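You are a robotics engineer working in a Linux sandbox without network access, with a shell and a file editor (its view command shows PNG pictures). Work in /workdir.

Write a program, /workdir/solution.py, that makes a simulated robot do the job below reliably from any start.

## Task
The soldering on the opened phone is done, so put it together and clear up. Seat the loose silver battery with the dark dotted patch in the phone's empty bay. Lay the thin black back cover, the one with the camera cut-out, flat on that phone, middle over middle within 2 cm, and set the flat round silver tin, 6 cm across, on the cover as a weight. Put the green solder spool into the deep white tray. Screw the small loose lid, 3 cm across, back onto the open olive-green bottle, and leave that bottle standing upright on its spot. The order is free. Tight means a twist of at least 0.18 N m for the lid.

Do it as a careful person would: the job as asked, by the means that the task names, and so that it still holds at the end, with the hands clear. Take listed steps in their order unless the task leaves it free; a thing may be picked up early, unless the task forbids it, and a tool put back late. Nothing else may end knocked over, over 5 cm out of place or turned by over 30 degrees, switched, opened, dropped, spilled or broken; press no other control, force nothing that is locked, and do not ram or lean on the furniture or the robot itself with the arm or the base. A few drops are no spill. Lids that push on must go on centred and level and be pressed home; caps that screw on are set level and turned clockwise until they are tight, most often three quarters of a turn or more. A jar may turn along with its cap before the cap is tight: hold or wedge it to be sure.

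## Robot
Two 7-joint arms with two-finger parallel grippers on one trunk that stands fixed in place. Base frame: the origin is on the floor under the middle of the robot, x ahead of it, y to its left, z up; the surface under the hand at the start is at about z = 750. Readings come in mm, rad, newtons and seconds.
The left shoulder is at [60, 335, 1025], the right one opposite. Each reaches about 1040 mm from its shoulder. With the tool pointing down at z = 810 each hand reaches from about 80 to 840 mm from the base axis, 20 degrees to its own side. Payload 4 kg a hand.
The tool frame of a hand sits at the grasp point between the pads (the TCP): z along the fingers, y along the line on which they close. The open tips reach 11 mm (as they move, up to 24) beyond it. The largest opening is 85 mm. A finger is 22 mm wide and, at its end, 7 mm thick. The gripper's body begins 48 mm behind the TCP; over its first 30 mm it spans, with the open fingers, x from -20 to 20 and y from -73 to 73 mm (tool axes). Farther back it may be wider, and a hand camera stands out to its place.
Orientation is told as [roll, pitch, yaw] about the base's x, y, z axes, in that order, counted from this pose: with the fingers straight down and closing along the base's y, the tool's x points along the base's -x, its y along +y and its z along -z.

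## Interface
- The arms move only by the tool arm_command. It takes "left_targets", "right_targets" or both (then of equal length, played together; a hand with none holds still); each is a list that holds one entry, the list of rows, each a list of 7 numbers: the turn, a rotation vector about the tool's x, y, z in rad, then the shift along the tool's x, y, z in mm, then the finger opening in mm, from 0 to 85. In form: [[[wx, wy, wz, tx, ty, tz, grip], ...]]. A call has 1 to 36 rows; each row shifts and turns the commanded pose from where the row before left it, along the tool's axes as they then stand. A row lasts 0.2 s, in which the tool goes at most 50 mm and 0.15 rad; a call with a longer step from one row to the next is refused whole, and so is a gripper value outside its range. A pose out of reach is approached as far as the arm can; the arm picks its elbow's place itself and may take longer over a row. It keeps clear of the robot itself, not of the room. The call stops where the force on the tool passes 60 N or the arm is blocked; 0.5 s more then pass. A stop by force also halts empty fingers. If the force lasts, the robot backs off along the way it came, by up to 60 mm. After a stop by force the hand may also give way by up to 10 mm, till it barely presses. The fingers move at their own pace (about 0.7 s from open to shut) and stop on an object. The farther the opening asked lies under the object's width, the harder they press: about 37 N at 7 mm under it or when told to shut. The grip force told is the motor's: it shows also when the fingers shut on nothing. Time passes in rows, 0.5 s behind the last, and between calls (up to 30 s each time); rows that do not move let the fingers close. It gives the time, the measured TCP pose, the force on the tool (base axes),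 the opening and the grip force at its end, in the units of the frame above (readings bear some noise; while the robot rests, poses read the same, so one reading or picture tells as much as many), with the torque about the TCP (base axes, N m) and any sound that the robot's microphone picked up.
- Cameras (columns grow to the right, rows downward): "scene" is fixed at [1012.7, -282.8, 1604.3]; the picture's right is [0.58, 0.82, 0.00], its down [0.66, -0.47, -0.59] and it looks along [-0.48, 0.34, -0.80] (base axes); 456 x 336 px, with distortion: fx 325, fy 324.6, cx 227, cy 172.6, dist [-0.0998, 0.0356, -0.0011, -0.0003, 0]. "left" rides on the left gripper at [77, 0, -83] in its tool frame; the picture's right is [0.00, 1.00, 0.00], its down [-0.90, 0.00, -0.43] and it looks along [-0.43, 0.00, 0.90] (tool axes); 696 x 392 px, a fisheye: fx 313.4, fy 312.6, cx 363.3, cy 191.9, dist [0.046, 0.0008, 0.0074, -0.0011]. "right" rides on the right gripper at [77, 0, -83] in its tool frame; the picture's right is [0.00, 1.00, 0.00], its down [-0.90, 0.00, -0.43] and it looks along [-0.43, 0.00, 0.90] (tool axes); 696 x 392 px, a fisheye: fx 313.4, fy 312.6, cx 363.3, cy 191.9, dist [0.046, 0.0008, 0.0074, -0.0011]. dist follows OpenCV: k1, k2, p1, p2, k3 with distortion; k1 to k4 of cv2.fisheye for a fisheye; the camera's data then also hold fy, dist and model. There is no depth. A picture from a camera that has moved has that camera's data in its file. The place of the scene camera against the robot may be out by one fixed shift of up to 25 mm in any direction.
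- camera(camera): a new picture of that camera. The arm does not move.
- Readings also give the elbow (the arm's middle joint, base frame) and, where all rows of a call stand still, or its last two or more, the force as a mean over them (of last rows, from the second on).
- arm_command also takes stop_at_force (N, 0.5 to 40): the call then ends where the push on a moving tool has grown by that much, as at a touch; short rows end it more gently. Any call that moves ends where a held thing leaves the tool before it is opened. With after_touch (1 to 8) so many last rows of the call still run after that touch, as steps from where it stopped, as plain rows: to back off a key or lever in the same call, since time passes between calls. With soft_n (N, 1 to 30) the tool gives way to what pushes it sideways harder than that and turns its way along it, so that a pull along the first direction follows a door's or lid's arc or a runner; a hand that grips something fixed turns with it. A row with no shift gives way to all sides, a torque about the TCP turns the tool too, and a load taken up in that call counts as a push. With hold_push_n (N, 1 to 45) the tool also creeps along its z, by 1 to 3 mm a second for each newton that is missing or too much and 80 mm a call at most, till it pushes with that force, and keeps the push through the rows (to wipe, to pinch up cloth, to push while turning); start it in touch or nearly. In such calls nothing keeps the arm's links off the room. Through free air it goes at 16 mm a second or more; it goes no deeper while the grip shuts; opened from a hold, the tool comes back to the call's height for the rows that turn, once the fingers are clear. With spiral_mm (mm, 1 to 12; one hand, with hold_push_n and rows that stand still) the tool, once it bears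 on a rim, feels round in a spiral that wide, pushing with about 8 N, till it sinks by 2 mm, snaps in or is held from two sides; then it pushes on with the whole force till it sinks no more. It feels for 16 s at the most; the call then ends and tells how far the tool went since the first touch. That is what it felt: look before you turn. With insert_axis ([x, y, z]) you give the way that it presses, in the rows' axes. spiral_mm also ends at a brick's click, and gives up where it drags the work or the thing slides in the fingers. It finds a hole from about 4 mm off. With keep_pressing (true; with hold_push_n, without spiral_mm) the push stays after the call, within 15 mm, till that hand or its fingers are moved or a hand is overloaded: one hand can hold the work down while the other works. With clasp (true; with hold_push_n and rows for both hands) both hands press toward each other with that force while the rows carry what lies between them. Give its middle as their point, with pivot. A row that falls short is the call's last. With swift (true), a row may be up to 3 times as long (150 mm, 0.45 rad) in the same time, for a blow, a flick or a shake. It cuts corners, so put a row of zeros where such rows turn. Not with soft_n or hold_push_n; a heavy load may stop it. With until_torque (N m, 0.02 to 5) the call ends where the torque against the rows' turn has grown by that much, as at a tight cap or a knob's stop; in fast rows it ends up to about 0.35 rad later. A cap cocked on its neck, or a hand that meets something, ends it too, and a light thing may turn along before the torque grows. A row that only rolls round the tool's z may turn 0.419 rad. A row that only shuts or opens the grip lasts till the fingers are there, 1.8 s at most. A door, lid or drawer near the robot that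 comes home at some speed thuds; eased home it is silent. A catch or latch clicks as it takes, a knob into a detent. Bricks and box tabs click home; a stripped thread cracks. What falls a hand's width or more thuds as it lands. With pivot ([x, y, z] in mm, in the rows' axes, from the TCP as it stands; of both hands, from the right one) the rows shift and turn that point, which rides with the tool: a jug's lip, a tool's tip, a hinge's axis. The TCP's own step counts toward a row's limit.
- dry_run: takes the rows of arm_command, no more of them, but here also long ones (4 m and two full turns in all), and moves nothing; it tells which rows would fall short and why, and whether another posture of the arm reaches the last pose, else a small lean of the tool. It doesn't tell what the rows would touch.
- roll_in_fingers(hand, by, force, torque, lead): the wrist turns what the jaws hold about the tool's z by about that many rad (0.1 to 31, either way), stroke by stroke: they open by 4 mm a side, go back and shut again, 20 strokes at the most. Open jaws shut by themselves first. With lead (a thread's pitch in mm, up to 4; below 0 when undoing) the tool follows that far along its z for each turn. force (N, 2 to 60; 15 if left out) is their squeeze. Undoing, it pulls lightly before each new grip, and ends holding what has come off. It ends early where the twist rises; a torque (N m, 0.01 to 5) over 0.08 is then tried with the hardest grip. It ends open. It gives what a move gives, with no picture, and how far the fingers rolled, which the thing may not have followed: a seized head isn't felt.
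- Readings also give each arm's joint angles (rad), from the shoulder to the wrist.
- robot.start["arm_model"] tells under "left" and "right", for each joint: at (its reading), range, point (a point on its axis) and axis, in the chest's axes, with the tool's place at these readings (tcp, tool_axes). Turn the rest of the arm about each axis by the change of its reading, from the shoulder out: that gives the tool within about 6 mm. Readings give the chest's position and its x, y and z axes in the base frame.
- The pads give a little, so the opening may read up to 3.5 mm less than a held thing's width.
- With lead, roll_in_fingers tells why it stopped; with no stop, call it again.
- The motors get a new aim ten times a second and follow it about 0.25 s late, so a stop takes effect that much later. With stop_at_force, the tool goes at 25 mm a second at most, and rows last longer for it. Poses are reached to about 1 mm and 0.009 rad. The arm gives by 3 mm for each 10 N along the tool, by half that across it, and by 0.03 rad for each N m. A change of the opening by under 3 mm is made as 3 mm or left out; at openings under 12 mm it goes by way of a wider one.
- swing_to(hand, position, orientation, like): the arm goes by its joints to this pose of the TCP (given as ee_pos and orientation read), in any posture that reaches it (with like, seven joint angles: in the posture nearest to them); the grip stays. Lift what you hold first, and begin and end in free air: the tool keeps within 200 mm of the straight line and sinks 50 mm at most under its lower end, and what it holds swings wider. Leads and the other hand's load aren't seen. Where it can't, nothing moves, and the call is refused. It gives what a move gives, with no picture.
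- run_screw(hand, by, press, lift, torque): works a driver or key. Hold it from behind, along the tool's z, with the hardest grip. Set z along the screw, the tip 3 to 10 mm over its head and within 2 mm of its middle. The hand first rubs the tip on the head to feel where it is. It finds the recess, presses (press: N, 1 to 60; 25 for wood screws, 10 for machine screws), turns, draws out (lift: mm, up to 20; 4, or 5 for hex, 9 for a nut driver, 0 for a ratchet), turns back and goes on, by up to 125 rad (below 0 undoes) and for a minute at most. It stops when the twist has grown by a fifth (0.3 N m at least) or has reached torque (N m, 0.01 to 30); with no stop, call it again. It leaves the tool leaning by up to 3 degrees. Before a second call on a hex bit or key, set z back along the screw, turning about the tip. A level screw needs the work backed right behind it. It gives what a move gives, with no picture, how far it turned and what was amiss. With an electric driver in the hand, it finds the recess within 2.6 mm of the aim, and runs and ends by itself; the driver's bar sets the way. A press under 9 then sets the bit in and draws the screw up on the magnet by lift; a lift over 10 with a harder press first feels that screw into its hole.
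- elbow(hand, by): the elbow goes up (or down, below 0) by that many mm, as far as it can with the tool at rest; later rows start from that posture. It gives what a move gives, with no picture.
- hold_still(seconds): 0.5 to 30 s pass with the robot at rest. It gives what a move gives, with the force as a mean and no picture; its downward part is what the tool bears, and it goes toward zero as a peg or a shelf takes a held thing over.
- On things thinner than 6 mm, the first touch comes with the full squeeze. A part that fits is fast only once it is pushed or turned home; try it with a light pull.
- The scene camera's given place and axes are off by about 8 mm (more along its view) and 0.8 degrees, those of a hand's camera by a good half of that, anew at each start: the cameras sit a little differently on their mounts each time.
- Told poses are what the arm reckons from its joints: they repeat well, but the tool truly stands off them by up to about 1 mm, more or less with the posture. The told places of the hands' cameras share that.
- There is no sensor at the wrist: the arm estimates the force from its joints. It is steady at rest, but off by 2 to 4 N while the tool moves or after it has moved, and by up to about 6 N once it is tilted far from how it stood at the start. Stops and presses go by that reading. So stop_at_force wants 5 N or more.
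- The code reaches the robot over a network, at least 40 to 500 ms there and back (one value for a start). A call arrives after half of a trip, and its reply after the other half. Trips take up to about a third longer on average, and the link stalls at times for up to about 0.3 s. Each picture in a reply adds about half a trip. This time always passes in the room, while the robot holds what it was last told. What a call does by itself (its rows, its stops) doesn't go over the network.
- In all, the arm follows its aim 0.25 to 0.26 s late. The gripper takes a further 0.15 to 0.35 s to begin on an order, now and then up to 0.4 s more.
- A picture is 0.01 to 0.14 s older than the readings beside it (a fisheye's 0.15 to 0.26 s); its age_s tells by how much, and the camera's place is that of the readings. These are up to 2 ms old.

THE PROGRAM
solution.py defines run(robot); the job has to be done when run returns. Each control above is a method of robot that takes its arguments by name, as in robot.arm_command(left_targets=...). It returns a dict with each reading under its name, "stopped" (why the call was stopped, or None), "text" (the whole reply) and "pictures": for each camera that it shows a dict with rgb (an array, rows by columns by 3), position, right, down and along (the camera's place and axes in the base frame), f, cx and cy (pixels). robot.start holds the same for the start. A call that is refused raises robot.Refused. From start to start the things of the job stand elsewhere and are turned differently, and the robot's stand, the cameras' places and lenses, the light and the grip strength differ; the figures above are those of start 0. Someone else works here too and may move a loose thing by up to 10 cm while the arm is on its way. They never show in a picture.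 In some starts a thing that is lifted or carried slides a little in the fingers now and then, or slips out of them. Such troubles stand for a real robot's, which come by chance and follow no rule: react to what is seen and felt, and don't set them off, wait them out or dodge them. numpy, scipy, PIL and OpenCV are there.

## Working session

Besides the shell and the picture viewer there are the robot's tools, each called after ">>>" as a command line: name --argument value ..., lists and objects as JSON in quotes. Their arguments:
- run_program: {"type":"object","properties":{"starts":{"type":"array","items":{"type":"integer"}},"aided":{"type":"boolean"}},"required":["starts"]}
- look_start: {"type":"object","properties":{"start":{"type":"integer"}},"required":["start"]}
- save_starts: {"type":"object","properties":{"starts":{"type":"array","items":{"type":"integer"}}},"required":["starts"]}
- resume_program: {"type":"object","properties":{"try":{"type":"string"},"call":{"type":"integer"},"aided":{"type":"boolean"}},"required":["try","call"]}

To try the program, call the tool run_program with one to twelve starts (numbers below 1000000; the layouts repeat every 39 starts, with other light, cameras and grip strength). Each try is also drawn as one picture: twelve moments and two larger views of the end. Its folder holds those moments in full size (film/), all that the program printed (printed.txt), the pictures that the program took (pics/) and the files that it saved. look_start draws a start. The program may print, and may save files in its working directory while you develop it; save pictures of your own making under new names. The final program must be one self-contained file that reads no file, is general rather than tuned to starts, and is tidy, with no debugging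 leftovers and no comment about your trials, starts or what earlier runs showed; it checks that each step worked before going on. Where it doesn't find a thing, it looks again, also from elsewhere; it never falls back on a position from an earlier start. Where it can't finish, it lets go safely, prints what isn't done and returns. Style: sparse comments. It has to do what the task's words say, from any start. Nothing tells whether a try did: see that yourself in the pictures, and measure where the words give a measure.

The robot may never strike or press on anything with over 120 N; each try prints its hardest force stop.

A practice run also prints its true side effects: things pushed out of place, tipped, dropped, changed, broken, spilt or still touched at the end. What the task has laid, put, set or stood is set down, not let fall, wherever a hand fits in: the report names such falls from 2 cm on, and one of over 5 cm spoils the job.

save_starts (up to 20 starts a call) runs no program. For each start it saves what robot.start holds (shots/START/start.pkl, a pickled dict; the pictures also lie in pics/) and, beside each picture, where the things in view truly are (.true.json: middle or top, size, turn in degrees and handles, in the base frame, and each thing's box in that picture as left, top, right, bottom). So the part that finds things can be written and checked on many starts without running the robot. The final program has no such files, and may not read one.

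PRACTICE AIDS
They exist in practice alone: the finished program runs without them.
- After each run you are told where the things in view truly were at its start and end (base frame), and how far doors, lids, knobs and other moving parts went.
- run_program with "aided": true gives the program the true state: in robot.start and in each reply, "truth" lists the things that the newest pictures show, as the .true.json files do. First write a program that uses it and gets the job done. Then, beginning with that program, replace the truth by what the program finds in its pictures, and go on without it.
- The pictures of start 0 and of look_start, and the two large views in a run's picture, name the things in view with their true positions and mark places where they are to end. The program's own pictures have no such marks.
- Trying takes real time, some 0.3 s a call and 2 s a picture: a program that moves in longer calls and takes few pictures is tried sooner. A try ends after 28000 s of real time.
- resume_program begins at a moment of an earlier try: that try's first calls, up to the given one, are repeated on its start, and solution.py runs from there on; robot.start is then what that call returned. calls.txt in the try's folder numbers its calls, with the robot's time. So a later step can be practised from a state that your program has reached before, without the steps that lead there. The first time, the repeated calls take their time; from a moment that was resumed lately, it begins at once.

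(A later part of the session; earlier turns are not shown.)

```bash
cd /workdir && cat src/c_find.py
```

```text
def line(start, end):
    """Edge elements: u, v and the direction of the normal."""
    count = max(2, round(apart(start, end) / 2.5))
    normal = np.arctan2(end[1] - start[1], end[0] - start[0]) + np.pi / 2
    return np.column_stack([np.linspace(start, end, count), np.full(count, normal)])


def box(back, front, right, left, corner=2.0):
    return np.vstack([line((back + corner, v), (front - corner, v)) for v in (right, left)]
                     + [line((u, right + corner), (u, left - corner)) for u in (back, front)])


def ring(radius, u=0.0, v=0.0, count=40):
    angles = np.linspace(0, 2 * np.pi, count, endpoint=False)
    return np.column_stack([u + radius * np.cos(angles), v + radius * np.sin(angles), angles])


def patch(back, front, right, left):
    return np.array(list(itertools.product(np.linspace(back, front, 9), np.linspace(right, left, 9))))


def band(inner, outer):
    return np.vstack([ring(radius, count=20)[:, :2] for radius in np.linspace(inner, outer, 4)])


def light(colours):
    return np.median(colours.mean(axis=1))


def tint(colours):
    return np.median(np.ptp(colours, axis=1) / (colours.max(axis=1) + 0.05))


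def mottle(colours):
    return np.subtract(*np.percentile(colours.mean(axis=1), [90, 10])) / (light(colours) + 0.1)


def ramp(value, bad, good):
    return float(np.clip((value - bad) / (good - bad), 0, 1))


def like_battery(look):
    body, dots = look(patch(6, 38, -25, 25)), look(patch(-34, -6, -22, 21))
    return [ramp(light(body), 0.25, 0.42), ramp(tint(body), 0.3, 0.18), ramp(light(dots) / light(body), 0.97, 0.8)]


def like_phone(look):
    bay, board = look(patch(8, 55, -25, 25)), look(patch(-72, -32, -30, 30))
    plate, beside = look(patch(67, 74, -26, -14)), look(patch(66, 76, 14, 30))
    return [ramp(tint(bay), 0.35, 0.2), ramp(tint(board), 0.45, 0.3), ramp(mottle(board), 0.12, 0.3),
            ramp(light(plate) / light(beside), 0.95, 1.15)]


def like_cover(look):
    body = look(patch(-25, 55, -30, 30))
    label = look(patch(64, 70, -22, 20))
    return [ramp(light(body), 0.62, 0.45), ramp(tint(body), 0.35, 0.22), ramp(light(label) / light(body), 0.95, 1.12)]


def like_lid(look):
    top, rim, around = look(band(2, 10)), look(band(11.5, 13.5)), look(band(20, 24))
    change = np.median(np.linalg.norm(around - np.median(top, axis=0), axis=1))
    return [ramp(tint(top), 0.3, 0.18), ramp(tint(rim), 0.3, 0.2), ramp(mottle(top), 1.1, 0.75),
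            ramp(light(rim) / light(top), 0.6, 0.78), ramp(light(top), 0.2, 0.3), ramp(change, 0.05, 0.15)]


def like_tin(look):
    top = look(band(3, 22))
    return [ramp(light(top), 0.35, 0.55), ramp(tint(top), 0.2, 0.12), ramp(mottle(top), 0.35, 0.2)]


def like_spool(look):
    hub, top, rim = look(band(1, 5)), look(band(12, 21)), look(band(23, 25))
    green = np.percentile((rim[:, 1] - np.maximum(rim[:, 0], rim[:, 2])) / (rim[:, 1] + 0.1), 75)
    return [ramp(light(hub) / light(top), 0.85, 0.6), ramp(green, 0.0, 0.05), ramp(tint(top), 0.55, 0.4)]


def olive(colours):
    red, green, blue = colours.T
    return np.mean((green > 1.3 * blue) & (green > 0.95 * red) & (green < 1.4 * red))


def like_bottle(look):
    return [ramp(olive(look(band(19, 24), 30)), 0.1, 0.3), ramp(light(look(band(1, 8))), 0.4, 0.26)]


def like_capped(look):
    top = look(band(2, 12))
    return [ramp(olive(look(band(19, 24), 30)), 0.05, 0.2), ramp(light(top), 0.15, 0.25), ramp(olive(top), 0.4, 0.2)]


def like_tray(look):
    floor = look(patch(-80, 80, -38, 38))
    bare = np.mean(floor.mean(axis=1) > 0.7 * light(floor))
    return [ramp(light(floor), 0.45, 0.62), ramp(tint(floor), 0.22, 0.13), ramp(bare, 0.55, 0.7)]


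Shape = collections.namedtuple("Shape", "name top height radius period enough looks edges")
Find = collections.namedtuple("Find", "xy yaw z score lean", defaults=[1.0, np.zeros(2)])
BATTERY = Shape("battery", TABLE + 6, 4, 55, 2 * np.pi, 0.8, like_battery,
                np.vstack([box(-44.5, 44.5, -32.5, 32.5), box(-37.6, -2, -26.2, 24)]))
PHONE = Shape("phone", TABLE + 9, 7, 88, 2 * np.pi, 0.8, like_phone,
              np.vstack([box(-79.4, 79.3, -36, 36, 8), box(65, 76, -28.3, -11.6, 1), line((-72.6, -28), (-72.6, -12))]))
LENSES = np.array([[-55.0, -19.0]])
COVER = Shape("cover", TABLE + 15.5, 2.5, 88, 2 * np.pi, 0.7, like_cover,
              np.vstack([box(-80.5, 80.5, -37, 37, 8), ring(14.5, *LENSES[0]), box(62, 72, -27, 23)]))
LID = Shape("lid", TABLE + 12.5, 10.5, 16, 0, 0.76, like_lid, ring(15.8))
TIN = Shape("tin", TABLE + 14, 14, 30, 0, 0.68, like_tin, np.vstack([ring(27), ring(30)]))
SPOOL = Shape("spool", TABLE + 28, 26, 25, 0, 0.65, like_spool, np.vstack([ring(7.5), ring(25)]))
BOTTLE = Shape("bottle", TABLE + 83, 83, 26, 0, 0.6, like_bottle, ring(13))
CAPPED = Shape("bottle", TABLE + 86.5, 86.5, 26, 0, 0.6, like_capped, ring(15.8))
TRAY = Shape("tray", TABLE + 32, 32, 120, np.pi, 0.76, like_tray, box(-104, 104, -59, 59, 10))


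def spread(local, xy, yaw):
    return np.asarray(xy[:2]) + local[:, :1] * unit(yaw) + local[:, 1:2] * unit(yaw + np.pi / 2)


def raised(xy, z):
    return np.concatenate([xy, np.full(xy.shape[:-1] + (1,), z)], -1)


def merit(view, points):
    """Pixels a square millimetre: the weight of a view at these points."""
    away = view.position - points
    return view.focal[0] ** 2 * np.maximum(away[..., 2], 0) / np.linalg.norm(away, axis=-1) ** 3


def edge_field(views, points, step):
    """Edge strength and doubled edge direction on a grid, merged over the views."""
    total, weights = np.zeros(points.shape[:2] + (2,), np.float32), np.full(points.shape[:2], 1e-3, np.float32)
    for view in views:
        colours, seen = view.sample(points, blur=True)
        tone = cv2.GaussianBlur(np.sqrt(colours + 0.02), (0, 0), 0.6)
        du, dv = (cv2.Sobel(tone, -1, *order, scale=1 / (8 * step)) for order in ((0, 1), (1, 0)))
        uu, vv, uv = (du * du).sum(2), (dv * dv).sum(2), (du * dv).sum(2)
        weight = cv2.erode(seen.astype(np.uint8), np.ones((3, 3))) * merit(view, points) ** 2
        total += np.dstack([uu - vv, 2 * uv]) * (weight / (uu + vv + 0.01 ** 2))[..., None]
        weights += weight
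    return total / weights[..., None], weights


def untidiness(views, radius):
    """A function of places on the far table: from 0 to 1, how much shows within `radius` of them."""
    points = grid((720, 100), (310, 310), 2, TABLE + 1)
    field, weights = edge_field(views, points, 2)
    busy = np.where(weights > 0.01, np.linalg.norm(field, axis=2) ** 2, 1).astype(np.float32)
    disc = cv2.getStructuringElement(cv2.MORPH_ELLIPSE, (radius, radius)).astype(np.float32)
    busy = cv2.filter2D(busy, -1, disc / disc.sum())
    return lambda places: map_coordinates(busy, (places - points[0, 0])[:, :2].T / 2, order=1, cval=1.0)


def candidates(shape, views, centre, half, z, count):
    """Poses at which the shape's edges lie best on those in the pictures."""
    step = 1.5 if shape.radius < 40 else 2.0
    reach = int(np.linalg.norm(shape.edges[:, :2], axis=1).max() / step) + 2
    points = grid(centre, np.add(half, reach * step), step, z)
    field = cv2.GaussianBlur(edge_field(views, points, step)[0], (0, 0), 0.7)
    best = turns = 0
    for yaw in np.arange(0, shape.period or 0.01, 2.2 * step / shape.radius):
        rows, columns = (np.round(spread(shape.edges, (0, 0), yaw) / step).astype(int) + reach).T
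        mask = np.zeros((2 * reach + 1, 2 * reach + 1, 2), np.float32)
        np.add.at(mask, (rows, columns), unit(2 * (shape.edges[:, 2] + yaw)).T)
        match = cv2.matchTemplate(field, mask, cv2.TM_CCORR)
        best, turns = np.maximum(match, best), np.where(match > best, yaw, turns)
    peaks = np.argwhere(best >= cv2.dilate(best, np.ones((9, 9))))
    peaks = sorted(map(tuple, peaks), key=lambda peak: -best[peak])[:count]
    return [(points[row + reach, column + reach, :2], float(turns[row, column])) for row, column in peaks]


def fit(shape, views, xy, yaw, z, window=4.0):
    """Shift the shape a little onto the strongest edges next to it; a round one may swell, another turn."""
    offsets = np.arange(-window - 3, window + 3.01, 0.25)
    turn, swell = 1 / shape.radius if shape.period else 0, 0.0
    for span in (window, 1.0):
        places, normals = spread(shape.edges, xy, yaw), unit(shape.edges[:, 2] + yaw).T
        points = raised(places[:, None] + (offsets[:, None] + swell) * normals[:, None], z)
        votes = np.zeros(points.shape[:2])
        for view in views:
            colours, seen = view.sample(points, blur=True)
            tone = gaussian_filter1d(np.sqrt(colours + 0.02), 2, axis=1, order=1)
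            slope = np.linalg.norm(tone, axis=2) * 4
            weight = seen.all(axis=1) * merit(view, points[:, 0]) ** 2
            votes += weight[:, None] * (slope / (slope.max(axis=1, keepdims=True) + 0.01)) ** 2
        lever = places - xy
        third = turn * (lever[:, 0] * normals[:, 1] - lever[:, 1] * normals[:, 0]) if turn else np.full(len(lever), 0.3)
        effect, steps = np.column_stack([normals, third]), np.linspace(-span, span, 11)
        moves = np.array(sorted(itertools.product(steps, repeat=3), key=np.linalg.norm))
        index = np.clip((moves @ effect.T - offsets[0]) / 0.25, 0, len(offsets) - 1.001)
        low, each = index.astype(int), np.arange(len(places))
        move = moves[(votes[each, low] * (low + 1 - index) + votes[each, low + 1] * (index - low)).sum(1).argmax()]
        xy, yaw, swell = xy + move[:2], yaw + move[2] * turn, 0.0 if turn else 0.3 * move[2]
    return xy, wrap(yaw)


def rating(shape, views, xy, yaw, z):
    """From 0 to 1: how well edges and colours bear the shape out at this pose."""
    half = np.abs(shape.edges[:, :2]).max(axis=0) + 5
    field, weights = edge_field(views, grid(xy, half, 1.0, z, yaw), 1.0)
    support = []
    for offset in (-1, 0, 1):
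        cells = tuple(np.round(shape.edges[:, :2] + offset * unit(shape.edges[:, 2]).T + np.round(half)).astype(int).T)
        support.append((field[cells] * unit(2 * shape.edges[:, 2]).T).sum(1))
    shown = weights[cells] > 0.01
    if shown.mean() < 0.3:
        return 0.0
    verdicts = []
    for view in views:
        def look(local, drop=0.0):
            colours, seen = view.sample(raised(spread(local, xy, yaw), z - drop)[None])
            return colours[seen] if seen.mean() > 0.3 else np.full((1, 3), np.nan)
        marks = [mark for mark in shape.looks(look) if np.isfinite(mark)]
        if marks:
            verdicts.append((min(marks), merit(view, at(xy, z)) ** 2 + 1e-6))
    looks = np.average([v for v, _ in verdicts], weights=[w for _, w in verdicts]) if verdicts else 0.0
    return float(np.max(support, axis=0)[shown].mean() * ramp(shown.mean(), 0.0, 0.6) * looks)


def best_views(views, point, radius):
    return sorted(views, key=lambda view: -merit(view, point) * view.shows(point, radius))[:3]


def locate(shape, views, centre=(690, 60), half=(420, 400), z=None):
    """The level pose within a rectangle that the pictures bear out best."""
    z, finds = z or shape.top, []
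    for xy, yaw in candidates(shape, views, centre, half, z, 12):
        useful = best_views(views, at(xy, z), shape.radius)
        xy, yaw = fit(shape, useful, xy, yaw, z)
        finds.append(Find(xy, yaw, z, rating(shape, useful, xy, yaw, z)))
    return max(finds, key=lambda find: find.score)


def settle(shape, views, find):
    """Fit height and lean as well, for a thing that may have come to lie on others."""
    views, normals = best_views(views, at(find.xy, find.z), shape.radius), unit(shape.edges[:, 2]).T
    turn = 1 / shape.radius if shape.period else 0

    def moved(step):
        return Find(find.xy + step[:2], find.yaw + step[2] * turn, find.z + step[3], 0, step[4:] * turn)

    def dullness(step, widths):
        pose = moved(step)
        total = max(TABLE + shape.height - 2 - pose.z, 0.0)
        rings = [spread(shape.edges[:, :2] + width * normals, pose.xy, pose.yaw) for width in np.r_[widths, -widths]]
        for view in views:
            colours, seen = view.levelled(pose).sample(raised(np.array(rings), pose.z), blur=True)
            change = np.linalg.norm(np.subtract(*np.split(np.sqrt(colours + 0.02), 2)), axis=2)
            total -= np.mean(np.where(seen.all(axis=0), np.tanh(change / 0.2), 0.3))
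        return total

    step = np.zeros(6)
    for widths, size in (((1, 2, 3), 5), ((0.6, 1.2, 2), 3), ((0.5, 1), 1.5)):
        start = step + size * np.vstack([np.zeros(6), np.eye(6)])
        step = minimize(dullness, step, (np.array(widths),), "Nelder-Mead",
                        options={"initial_simplex": start, "xatol": 0.1, "fatol": 1e-3}).x
    step[4:] *= np.linalg.norm(step[4:]) * turn > 0.04
    pose = moved(step)
    return pose._replace(score=rating(shape, [view.levelled(pose) for view in views], *pose[:3]))
```

```bash
cd /workdir && cat src/d_arm.py
```

```text
class Arm:
    """One arm, moved by TCP position and the angles heading, tilt and roll."""

    def __init__(self, robot, hand, readings):
        self.robot, self.hand, self.readings = robot, hand, readings
        self.grip = min(85.0, self.gap)
        self.aim, self.axes = self.measured()

    def read(self, name):
        return self.readings[f"{self.hand}_{name}"]

    def measured(self):
        return self.pos, Rotation.from_euler("xyz", self.read("orientation")).as_matrix() @ LEVEL

    @property
    def pos(self):
        return np.array(self.read("ee_pos"), float)

    @property
    def gap(self):
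        return float(self.read("finger_gap"))

    @property
    def tilt(self):
        return float(np.arctan2(self.axes[2, 0], -self.axes[2, 2]))

    @property
    def heading(self):
        """Counted on the branch that the last joint is on, so that no turn crosses its stop."""
        spin = self.read("joint angles")[6] * (1 if self.hand == "right" else -1)
        rough = bearing(self.pos, self.hand) + spin
        return rough + wrap(np.arctan2(self.axes[0, 1], -self.axes[1, 1]) - rough)

    @property
    def twisted(self):
        """Whether the elbow has swung far out or the wrist has flipped."""
        joints = self.read("joint angles")
        return abs(joints[2]) > 1.6 or abs(joints[4]) > 1.8

    def call(self, control, **arguments):
        """Rows count from the commanded pose, which gives way to the measured one after a stop or a miss."""
        self.readings.update(getattr(self.robot, control)(**arguments))
        pos, axes = self.measured()
        if self.readings["stopped"] or np.linalg.norm(pos - self.aim) > 4 or np.abs(axes - self.axes).max() > 0.025:
            self.aim, self.axes = pos, axes
        return self.readings["stopped"]

    def send(self, rows, **options):
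        for first in range(0, len(rows), 36):
            part = [[float(v) for v in row] + [float(self.grip)] for row in rows[first:first + 36]]
            for row in part:
                self.aim = self.aim + self.axes @ row[3:6]
                self.axes = self.axes @ Rotation.from_rotvec(row[:3]).as_matrix()
            stopped = self.call("arm_command", **{f"{self.hand}_targets": [part]}, **options)
            if stopped:
                return stopped
        return None

    def poses(self, points, step, heading=None, tilt=None, roll=0.0):
        """Positions and angles through `points`, the turn spread evenly over the whole way."""
        way = np.array([self.aim, *points], float)
        start, ahead = np.array([self.heading, self.tilt, -np.arcsin(self.axes[2, 1])]), bearing(way[-1], self.hand)
        heading = start[0] if heading is None else ahead + wrap(heading - ahead)
        turn = [heading, start[1] if tilt is None else tilt, roll] - start
        legs = np.linalg.norm(np.diff(way, axis=0), axis=1) + 1e-6
        marks = np.r_[0, np.cumsum(legs)] / legs.sum()
        for leg, begin, end in zip(legs, marks, marks[1:]):
            count = int(np.ceil(max(leg / step, np.linalg.norm(turn) * (end - begin) / 0.125)))
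            for share in np.linspace(begin, end, count + 1)[1:]:
                yield np.array([np.interp(share, marks, column) for column in way.T]), start + turn * share

    def rows(self, points, step, *goal):
        rows, here, axes = [], self.aim, self.axes
        for there, angles in self.poses(points, step, *goal):
            turned = frame(*angles)
            rows.append([*Rotation.from_matrix(axes.T @ turned).as_rotvec(), *(axes.T @ (there - here))])
            here, axes = there, turned
        return rows

    def go(self, *points, angles=(), grip=None, step=45.0, pause=False, **options):
        if grip is not None:
            self.grip = grip
        stopped = self.send(self.rows(points, step, *angles) + [STILL] * (2 if pause else 0), **options)
        if stopped or np.linalg.norm(self.pos - points[-1]) > 25:
            raise Trouble(f"the {self.hand} arm did not get there ({stopped or 'out of reach'})")

    def swing(self, point, heading, tilt, roll=0.0, like=None):
        """Go there by the joints, ending with the elbow straight above the arm."""
        side, ahead = 1 if self.hand == "right" else -1, bearing(point, self.hand)
        spin = wrap(heading - ahead)
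        like = like or [side * ahead, 0.5, 0.0, 1.7, 0.0, 1.04 - tilt * np.cos(spin), side * spin]
        turn = Rotation.from_matrix(frame(heading, tilt, roll) @ LEVEL).as_euler("xyz")
        stopped = self.call("swing_to", hand=self.hand, position=[float(v) for v in point],
                            orientation=[float(v) for v in turn], like=[float(v) for v in like])
        if stopped:
            raise Trouble(f"the {self.hand} arm did not get there ({stopped})")

    def set_grip(self, grip):
        self.grip = grip
        self.send([STILL])

    def touch(self, xy, level, angles=()):
        """Sink gently to a touch that is expected with the TCP at `level`; gives the height of the touch."""
        first = None
        for _ in range(3):
            rows = self.rows([at(xy, min(level + 5, self.pos[2]))], 4.0, *angles)
            rows += [[0, 0, 0, *(self.axes.T @ UP * -1.5)]] * 13
            if not self.send(rows, stop_at_force=6):
                level = self.pos[2] - 6
                continue
            if self.pos[2] < level + 3 or (first and abs(self.pos[2] - first) < 2):
                return self.pos[2]
            first = self.pos[2]
            self.go(self.pos + 4 * UP, angles=angles)
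        raise Trouble("no firm touch was felt")
```

```bash
cd /workdir && sed -n 1,370p src/e_job.py
```

```text
# Finger openings; the tips' best and greatest height over the ground; least tilt; the load's lift.
Grasp = collections.namedtuple("Grasp", "width wide shut spare limit tilt lift")
Hold = collections.namedtuple("Hold", "shape yaw tilt depth")
GRASPS = {"battery": Grasp(65, 75, 56, -0.4, 6, 0, 46), "cover": Grasp(74, 84, 70, 0.2, 6, 0, 44),
          "lid": Grasp(31.5, 48, 0, 2, 10, 0, 48), "tin": Grasp(60, 78, 45, 1.5, 7, 20, 52),
          "spool": Grasp(50, 68, 35, 3, 13, 20, 64), "bottle": Grasp(51.5, 85, 30, 27, 27, 50, 25)}
# The point looked at, heading, tilt and distance.
SURVEY = [((510, 220), -140, 15, 290), ((450, -10), -45, 3, 280), ((760, -120), -35, 32, 330),
          ((850, 80), -15, 42, 330), ((790, 280), 0, 30, 330), ((540, 140), 65, 22, 290)]
HIGH = TABLE + 145
BAY = 18.7
# Half the turn of a stroke on the lid; within it the left hand stays clear of the right one's camera.
SWEEP = rad(46)


def viewpoint(xy, heading, tilt, distance):
    axes = frame(heading, tilt)
    return at(xy, TABLE) - axes @ (np.array([-0.33, 0, 0.944]) * distance + CAMERA)


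def overreach(point, heading, tilt):
    """How awkward a pose is for the left arm; over 100 it is at or past the arm's limits."""
    stretch = np.linalg.norm(point - frame(heading, tilt)[:, 2] * WRIST - SHOULDER["left"])
    spin = np.degrees(abs(wrap(heading - bearing(point))))
    return 5 * max(stretch - 700, 310 - stretch, 0) + 10 * max(spin - 152, 0)


def hand_balls(point, heading, tilt, gap):
    """Centres and radii of balls that wrap the hand."""
    balls = [(0, 0, -90, 52), (0, 0, -135, 50), (81, 0, -93, 20)]
    for side in (-1, 1):
        balls += [(0, side * (gap / 2 + 3), 6, 12), (0, side * (gap / 2 + 8), -22, 17), (0, side * 50, -58, 24)]
    balls = np.array(balls)
    return point + balls[:, :3] @ frame(heading, tilt).T, balls[:, 3]


def workable(xy):
    """Whether both hands reach a bottle there well."""
    reach = np.linalg.norm(xy[..., :2] - SHOULDER["left"][:2], axis=-1)
    return (reach > 470) & (reach < 680) & (xy[..., 1] > 140) & (xy[..., 1] < 300)


def blank(views, shape, find):
    for view in views:
        view.hide(raised(find.xy + ring(shape.radius + 4)[:, :2], find.z))


def aligned(thing, xy, yaw, shift, turn):
    return apart(thing.xy, xy) < shift and abs(wrap(thing.yaw - yaw)) < turn


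class Job:
    def __init__(self, robot):
        self.robot = robot
        readings = dict(robot.start)
        self.left, self.right = Arm(robot, "left", readings), Arm(robot, "right", readings)
        self.mount, self.white = np.zeros(6), np.ones(3)
        self.shots, self.overview = [], []
        self.known, self.homes, self.misses = {}, {}, collections.defaultdict(list)
        self.hold = self.rim = None
        self.bottle, self.turned, self.lid_misfits = BOTTLE, 0.0, False

    # Looking

    def snap(self, keep=False):
        shot = self.robot.camera(camera="left")["pictures"]["left"], self.left.gap
        if keep:
            self.shots.append(shot)
        return View(*shot, self.mount, self.white)

    def recalibrate(self):
        self.mount = calibrate([View(*shot) for shot in self.shots])
        return [View(*shot, self.mount, self.white) for shot in self.shots]

    def survey(self, offset=0.0):
        views = []
        for xy, heading, tilt, distance in SURVEY:
            heading, tilt = rad(heading + offset), rad(tilt)
            self.fly(viewpoint(xy, heading, tilt, distance), heading, tilt, 85)
            views.append(self.snap(keep=not self.overview))
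        return views

    def prepare(self):
        self.right.go(self.right.pos + [0, 60, 20], grip=30)
        self.park_right()
        xy, heading, tilt, distance = SURVEY[0]
        self.left.swing(viewpoint(xy, rad(heading), rad(tilt), distance) + 60 * UP, rad(heading), rad(tilt))
        table = [view.sample(grid((860, 120), (90, 200), 5, TABLE)) for view in self.survey()]
        self.white = np.median(np.concatenate([colours[seen] for colours, seen in table]), axis=0)
        self.overview = self.recalibrate()
        for shape in (BOTTLE, TRAY, SPOOL, PHONE, BATTERY, COVER, TIN, LID):
            self.note(shape, locate(shape, self.overview))
        if "lid" in self.known and self.lookalike(self.known["lid"]):
            del self.known["lid"]

    def note(self, shape, find, strictness=1.0):
        """Keep and give a find that is good enough."""
        if find.score < strictness * shape.enough:
            return None
        self.known[shape.name] = find
        return find

    def confirm(self, shape, view, expected, half=14):
        """The thing's pose if the view shows it close to the expected one."""
        find = locate(shape, [view.levelled(expected)], expected.xy, (half, half), expected.z)
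        return self.note(shape, find._replace(lean=expected.lean), 0.85)

    def look_round(self, xy):
        views = []
        for side in (-1, 1):
            heading, point = bearing(xy) - 0.5 * side, xy + 65 * side * unit(bearing(xy) + np.pi / 2)
            tilt = min(rad(np.arange(5, 65, 5)),
                       key=lambda t: overreach(viewpoint(point, heading, t, 280), heading, t) + 20 * abs(t - 0.35))
            self.fly(viewpoint(point, heading, tilt, 280), heading, tilt, 85)
            views.append(self.snap())
        return views

    def where(self, shape):
        """The thing's last known pose; if there is none, it is looked for anew."""
        return self.known.get(shape.name) or self.search(shape)

    def lookalike(self, lid):
        """Whether a find for the lid is the cover's camera ring, or something that was there before the lid got lost."""
        cover, home = self.known.get("cover"), self.homes.get("lid")
        if cover and apart(lid.xy, spread(LENSES, cover.xy, cover.yaw)[0]) < 14:
            return True
        return home and apart(lid.xy, home.xy) > 30 and locate(LID, self.overview, lid.xy, (9, 9), lid.z).score > 0.35

    def best_find(self, shape, views, area):
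        for _ in range(4):
            finds = [locate(shape, views, *area, z=TABLE + shape.height + rise) for rise in (1, 9, 17)]
            find = max((settle(shape, views, find) for find in finds), key=lambda find: find.score)
            if shape is not LID or not self.lookalike(find):
                return find
            blank(views, shape, find)
        return find._replace(score=0.0)

    def search(self, shape, near=None):
        """Look for a thing that may lie anywhere, also on others: first round `near`, then all over.

        Places where it was missed twice count only in the last look."""
        forms = (BOTTLE, CAPPED) if shape is self.bottle and "lid" in self.homes else (shape,)
        decoys = [a for (a, _), (b, _) in itertools.combinations(self.misses[shape.name], 2) if apart(a.xy, b.xy) < 20]
        self.known.pop(shape.name, None)
        for offset in (20, -20) if near is None else (0, 20, -20):
            views, area = (self.survey(offset), ()) if offset else (self.look_round(near), (near, (170, 170)))
            for decoy in decoys if offset >= 0 else []:
                blank(views, shape, decoy)
            find, form = max(((self.best_find(form, views, area), form) for form in forms), key=lambda pair: pair[0].score)
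            if not self.note(form, find, 0.92 if offset else 1.0):
                continue
            if form is not shape:
                self.bottle = form
                raise Trouble(f"the bottle turns out to be {'open' if form is BOTTLE else 'capped'}")
            return find
        raise Missing(f"the {shape.name} was not found")

    def visit(self, shape, pose_for, gap, keep=False):
        """Bring the open hand over the thing, following it if it has been moved."""
        thing = self.where(shape)
        for _ in range(4):
            point, heading, tilt = pose_for(thing)
            self.fly(point - 70 * frame(heading, tilt)[:, 2], heading, tilt, gap)
            seen = self.confirm(shape, self.snap(keep), thing)
            turn = wrap(seen.yaw - thing.yaw) if seen and shape.period else 0.0
            if seen and abs(turn) < 0.2:
                return seen, wrap(heading + turn), tilt
            if not seen:
                self.misses[shape.name].append((thing, heading))
            thing = seen or self.search(shape, thing.xy)
        raise Trouble(f"the {shape.name} could not be made out from close by")

    # Choosing poses and ways

    def posts(self, but):
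        """Upright cylinders (x, y, radius, top) that the hand has to keep off."""
        posts = [(0, 0, 0, 0)]
        if "bottle" in self.known and but.name != "bottle":
            posts += [(*self.known["bottle"].xy, 26, TABLE + 66), (*self.known["bottle"].xy, 16, TABLE + 88)]
        if "tray" in self.known:
            tray = self.known["tray"]
            posts += [(*xy, 3, tray.z) for xy in spread(TRAY.edges[::3], tray.xy, tray.yaw)]
        return np.array(posts)

    def strain(self, shape, point, heading, tilt, bottom=np.inf):
        """The cost of a pose: reach, and nearness of the hand and of a load with its underside at `bottom`."""
        posts = self.posts(shape)
        centres, radii = hand_balls(point, heading, tilt, GRASPS[shape.name].wide)
        level = np.maximum(np.linalg.norm(centres[:, None, :2] - posts[:, :2], axis=2) - posts[:, 2], 0)
        room = (np.hypot(level, np.maximum(centres[:, 2:] - posts[:, 3], 0)) - radii[:, None]).min()
        for x, y, radius, _ in posts[posts[:, 3] > bottom - min(shape.height, 25)]:
            room = min(room, apart(point, (x, y)) - radius - shape.radius - 8)
        return overreach(point, heading, tilt) + 8 * max(14 - room, 0)

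    def clutter(self, shape, xy, headings):
        """For each heading, how unlike the free ground the places of the fingers look."""
        wide = GRASPS[shape.name].wide
        around = band(wide / 2 + 2, wide / 2 + 24)
        points = raised(around + xy, TABLE + 4)
        odd = np.ones(len(points))
        for view in best_views(self.overview, at(xy, TABLE), wide)[:2]:
            colours, seen = view.sample(points[None])
            change = np.sqrt(colours[0]) - np.median(np.sqrt(colours[0]), axis=0)
            odd = np.minimum(odd, np.where(seen[0], 0.5 * abs(change.mean(axis=1)) + 2 * np.ptp(change, axis=1), 1))
        weights = np.sin(np.arctan2(around[:, 1], around[:, 0]) - np.array(headings)[:, None]) ** 10
        return 300 * (weights @ odd) / weights.sum(axis=1)

    def misses_at(self, shape, xy):
        """The headings with which the thing was missed about there."""
        return [heading for thing, heading in self.misses[shape.name] if apart(thing.xy, xy) < 20]

    def free_heading(self, shape, point, tilt, picking=False):
        """Cost and heading of the best way to face a round thing."""
        headings = bearing(point) + rad(np.arange(-130, 131, 10))
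        costs = np.array([self.strain(shape, point, h, tilt) + 12 * abs(h - bearing(point)) for h in headings])
        if picking:
            costs += self.clutter(shape, point[:2], headings)
            for heading in self.misses_at(shape, point):
                costs += 80 * np.cos(headings - heading) ** 8
        return costs.min(), headings[costs.argmin()]

    def grasp_pose(self, shape, thing, goal):
        """The pose for taking the thing that also allows setting it down at `goal`."""
        grasp, options = GRASPS[shape.name], []
        for tilt in rad(np.arange(grasp.tilt, 71, 4)):
            rise = grasp.spare + tip_depth(grasp.width, tilt) - shape.height
            here, there = at(thing.xy, thing.z + rise), at(goal.xy, goal.z + rise)
            if shape.period:
                for heading, signed in itertools.product((thing.yaw, thing.yaw + np.pi), (tilt, -tilt)):
                    end = heading + goal.yaw - thing.yaw
                    cost = self.strain(shape, here, heading, signed) + self.strain(shape, there, end, signed)
                    turn = abs(wrap(heading - bearing(here)) - wrap(end - bearing(there)))
                    options.append((cost + 3 * turn + 300 * tilt, here, heading, signed))
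            else:
                cost, heading = self.free_heading(shape, here, tilt, picking=True)
                options.append((cost + self.free_heading(shape, there, tilt)[0] + 100 * tilt, here, heading, tilt))
        return min(options, key=lambda option: option[0])[1:]

    def heading_for(self, goal):
        """The heading with which to set the load down at `goal`."""
        if self.hold.shape.period:
            return goal.yaw - self.hold.yaw
        return self.free_heading(self.hold.shape, at(goal.xy, goal.z + self.hold.depth), self.hold.tilt)[1]

    def route(self, goal, heading, bottom):
        """Points to carry the load through: straight, round the bottle or over it; the bottle keeps to bare table."""
        arm, shape = self.left, self.hold.shape
        routes = [[goal], [at(arm.pos, goal[2] + 60), goal + 60 * UP, goal]]
        if "bottle" in self.known:
            for radius, angle in itertools.product((110, 150), rad(np.arange(0, 360, 15))):
                via = self.known["bottle"].xy + radius * unit(angle)
                if via[0] < max(arm.pos[0], goal[0]):
                    routes.append([at(via, goal[2]), goal])
        untidy = untidiness(self.overview, 45) if shape is self.bottle else lambda places: 0 * places[:, 0]

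        def cost(points):
            poses = list(arm.poses(points, 20, heading))
            worst = max(self.strain(shape, point, *angles[:2], bottom + point[2] - goal[2]) for point, angles in poses)
            length = np.linalg.norm(np.diff([arm.pos, *points], axis=0), axis=1).sum()
            return worst + length * (0.3 + 3 * untidy(np.array([point for point, _ in poses])).mean())

        return min(routes, key=cost)

    # Moving

    def park_right(self):
        self.right.swing([730, -190, 1240], rad(12), rad(62))

    def fly(self, point, heading, tilt, gap):
        """Take the empty left hand to a pose, above everything on the table."""
        arm = self.left
        if apart(arm.pos, point) > 30 or abs(wrap(heading - arm.heading)) + abs(tilt - arm.tilt) > 0.3:
            if arm.pos[2] < HIGH - 10:
                arm.go(at(arm.pos, HIGH))
            above = at(point, max(point[2], HIGH))
            if not arm.twisted:
                with contextlib.suppress(Trouble):
                    arm.go(above, angles=(heading, tilt), grip=gap)
            if arm.twisted or np.linalg.norm(arm.pos - above) > 10:
                with contextlib.suppress(Trouble):
                    arm.go(at(arm.pos, max(arm.pos[2], HIGH + 40)))
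                arm.swing(above + 40 * UP, heading, tilt)
        arm.go(point, angles=(heading, tilt), grip=gap, pause=True)

    def holding(self):
        return self.hold is not None and abs(self.left.gap - GRASPS[self.hold.shape.name].width) < 3.5

    def check_hold(self):
        if not self.holding():
            raise Trouble(f"the {self.hold.shape.name} is not in the fingers")

    def close_in(self, arm, point, angles):
        """Bring open fingers round the bottle in short, watched steps: it tips easily."""
        top = self.known["bottle"]
        for back in (46, 23, 0):
            seen = self.confirm(self.bottle, self.snap(), top)
            if not seen or apart(seen.xy, top.xy) > 7:
                raise Trouble("the bottle has been moved")
            arm.go(point - back * frame(*angles)[:, 2], angles=angles, step=5, stop_at_force=8)

    def grip(self, shape, thing, tilt):
        self.left.set_grip(GRASPS[shape.name].shut)
        self.hold = Hold(shape, thing.yaw - self.left.heading, tilt, self.left.pos[2] - thing.z)
        if self.holding():
            self.homes.setdefault(shape.name, thing)
            self.misses[shape.name].clear()
        return self.holding()

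    def pick(self, shape, goal):
        """Take a thing that is to go to `goal`; for a low one the fingers first feel for the ground."""
        arm, grasp = self.left, GRASPS[shape.name]
        thing, heading, tilt = self.visit(shape, lambda seen: self.grasp_pose(shape, seen, goal), grasp.wide)
        ground, rise = thing.z - shape.height, grasp.spare + tip_depth(grasp.width, tilt)
        missed = len(self.misses_at(shape, thing.xy)) if shape.period else 0
        roll = thing.lean @ unit(heading) + (0.0, 0.07, -0.07)[missed % 3]
        angles = heading, tilt - thing.lean @ unit(heading + np.pi / 2), roll
        xy = thing.xy + (rise - shape.height) * tipped(thing.lean)[:2, 2]
        if shape is self.bottle:
            self.close_in(arm, at(xy, ground + rise), angles)
            self.grip(shape, thing, tilt)
            return self.check_hold()
        depth = tip_depth(arm.gap, tilt)
        arm.go(at(xy, thing.z + depth + 30), angles=angles, step=20)
        felt = arm.touch(xy, ground + depth, angles) - depth
        blocked = felt > ground + grasp.limit
        if not blocked:
            thing = thing._replace(z=max(thing.z, felt + shape.height - 2.5))
            for level in sorted({max(felt, ground - 2.5), max(felt, ground - 6)}, reverse=True):
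                arm.go(at(xy, level + rise), angles=angles)
                if self.grip(shape, thing, tilt):
                    return
                arm.set_grip(grasp.wide)
        self.hold = None
        self.draw_back(85)
        self.misses[shape.name].append((thing, heading))
        if shape.period and (blocked or missed > 1):
            self.make_room(thing, grasp.width / 2 + 19, heading)
        self.search(shape, thing.xy)
        raise Trouble(f"the fingers did not get round the {shape.name}")

    def carry(self, xy, heading):
        arm, grasp = self.left, GRASPS[self.hold.shape.name]
        level = TABLE + grasp.lift + self.hold.shape.height + self.hold.depth
        arm.go(at(arm.pos, level), step=15)
        self.check_hold()
        way = self.route(at(xy, level), heading, TABLE + grasp.lift)
        arm.go(*way, angles=(heading, self.hold.tilt), step=30, pause=True)
        self.check_hold()

    def carry_round(self, xy, heading):
        """Carry a small load round the open case under the cover, out of which it could hardly be got back."""
        cover = self.homes.get("cover") or self.known.get("cover")
        near, far = sorted((self.left.pos[:2], xy), key=lambda point: point[0])
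        if cover and near[0] < cover.xy[0] - 60 and near[1] < cover.xy[1] + 70 < far[1]:
            self.carry((near[0], cover.xy[1] + 130), heading)
        self.carry(xy, heading)

    def look_past(self):
        """A view without the load, and how far ahead of the TCP that lies; its turn in the fingers is noted."""
        arm, shape, view = self.left, self.hold.shape, self.snap()
        load, ahead = Find(arm.pos[:2], arm.heading + self.hold.yaw, arm.pos[2] - self.hold.depth), 0.0
        if shape.period:
            seen = locate(shape, [view], load.xy, (14, 14), load.z)
            if seen.score > 0.6 and abs(wrap(seen.yaw - load.yaw)) < 0.1:
                load, ahead = seen, (seen.xy - load.xy) @ unit(arm.heading)
                self.hold = self.hold._replace(yaw=seen.yaw - arm.heading)
        outline = spread(shape.edges[:, :2] + 3 * unit(shape.edges[:, 2]).T, load.xy, load.yaw)
        view.hide(np.vstack([raised(outline, load.z - drop) for drop in (0, shape.height)]))
```

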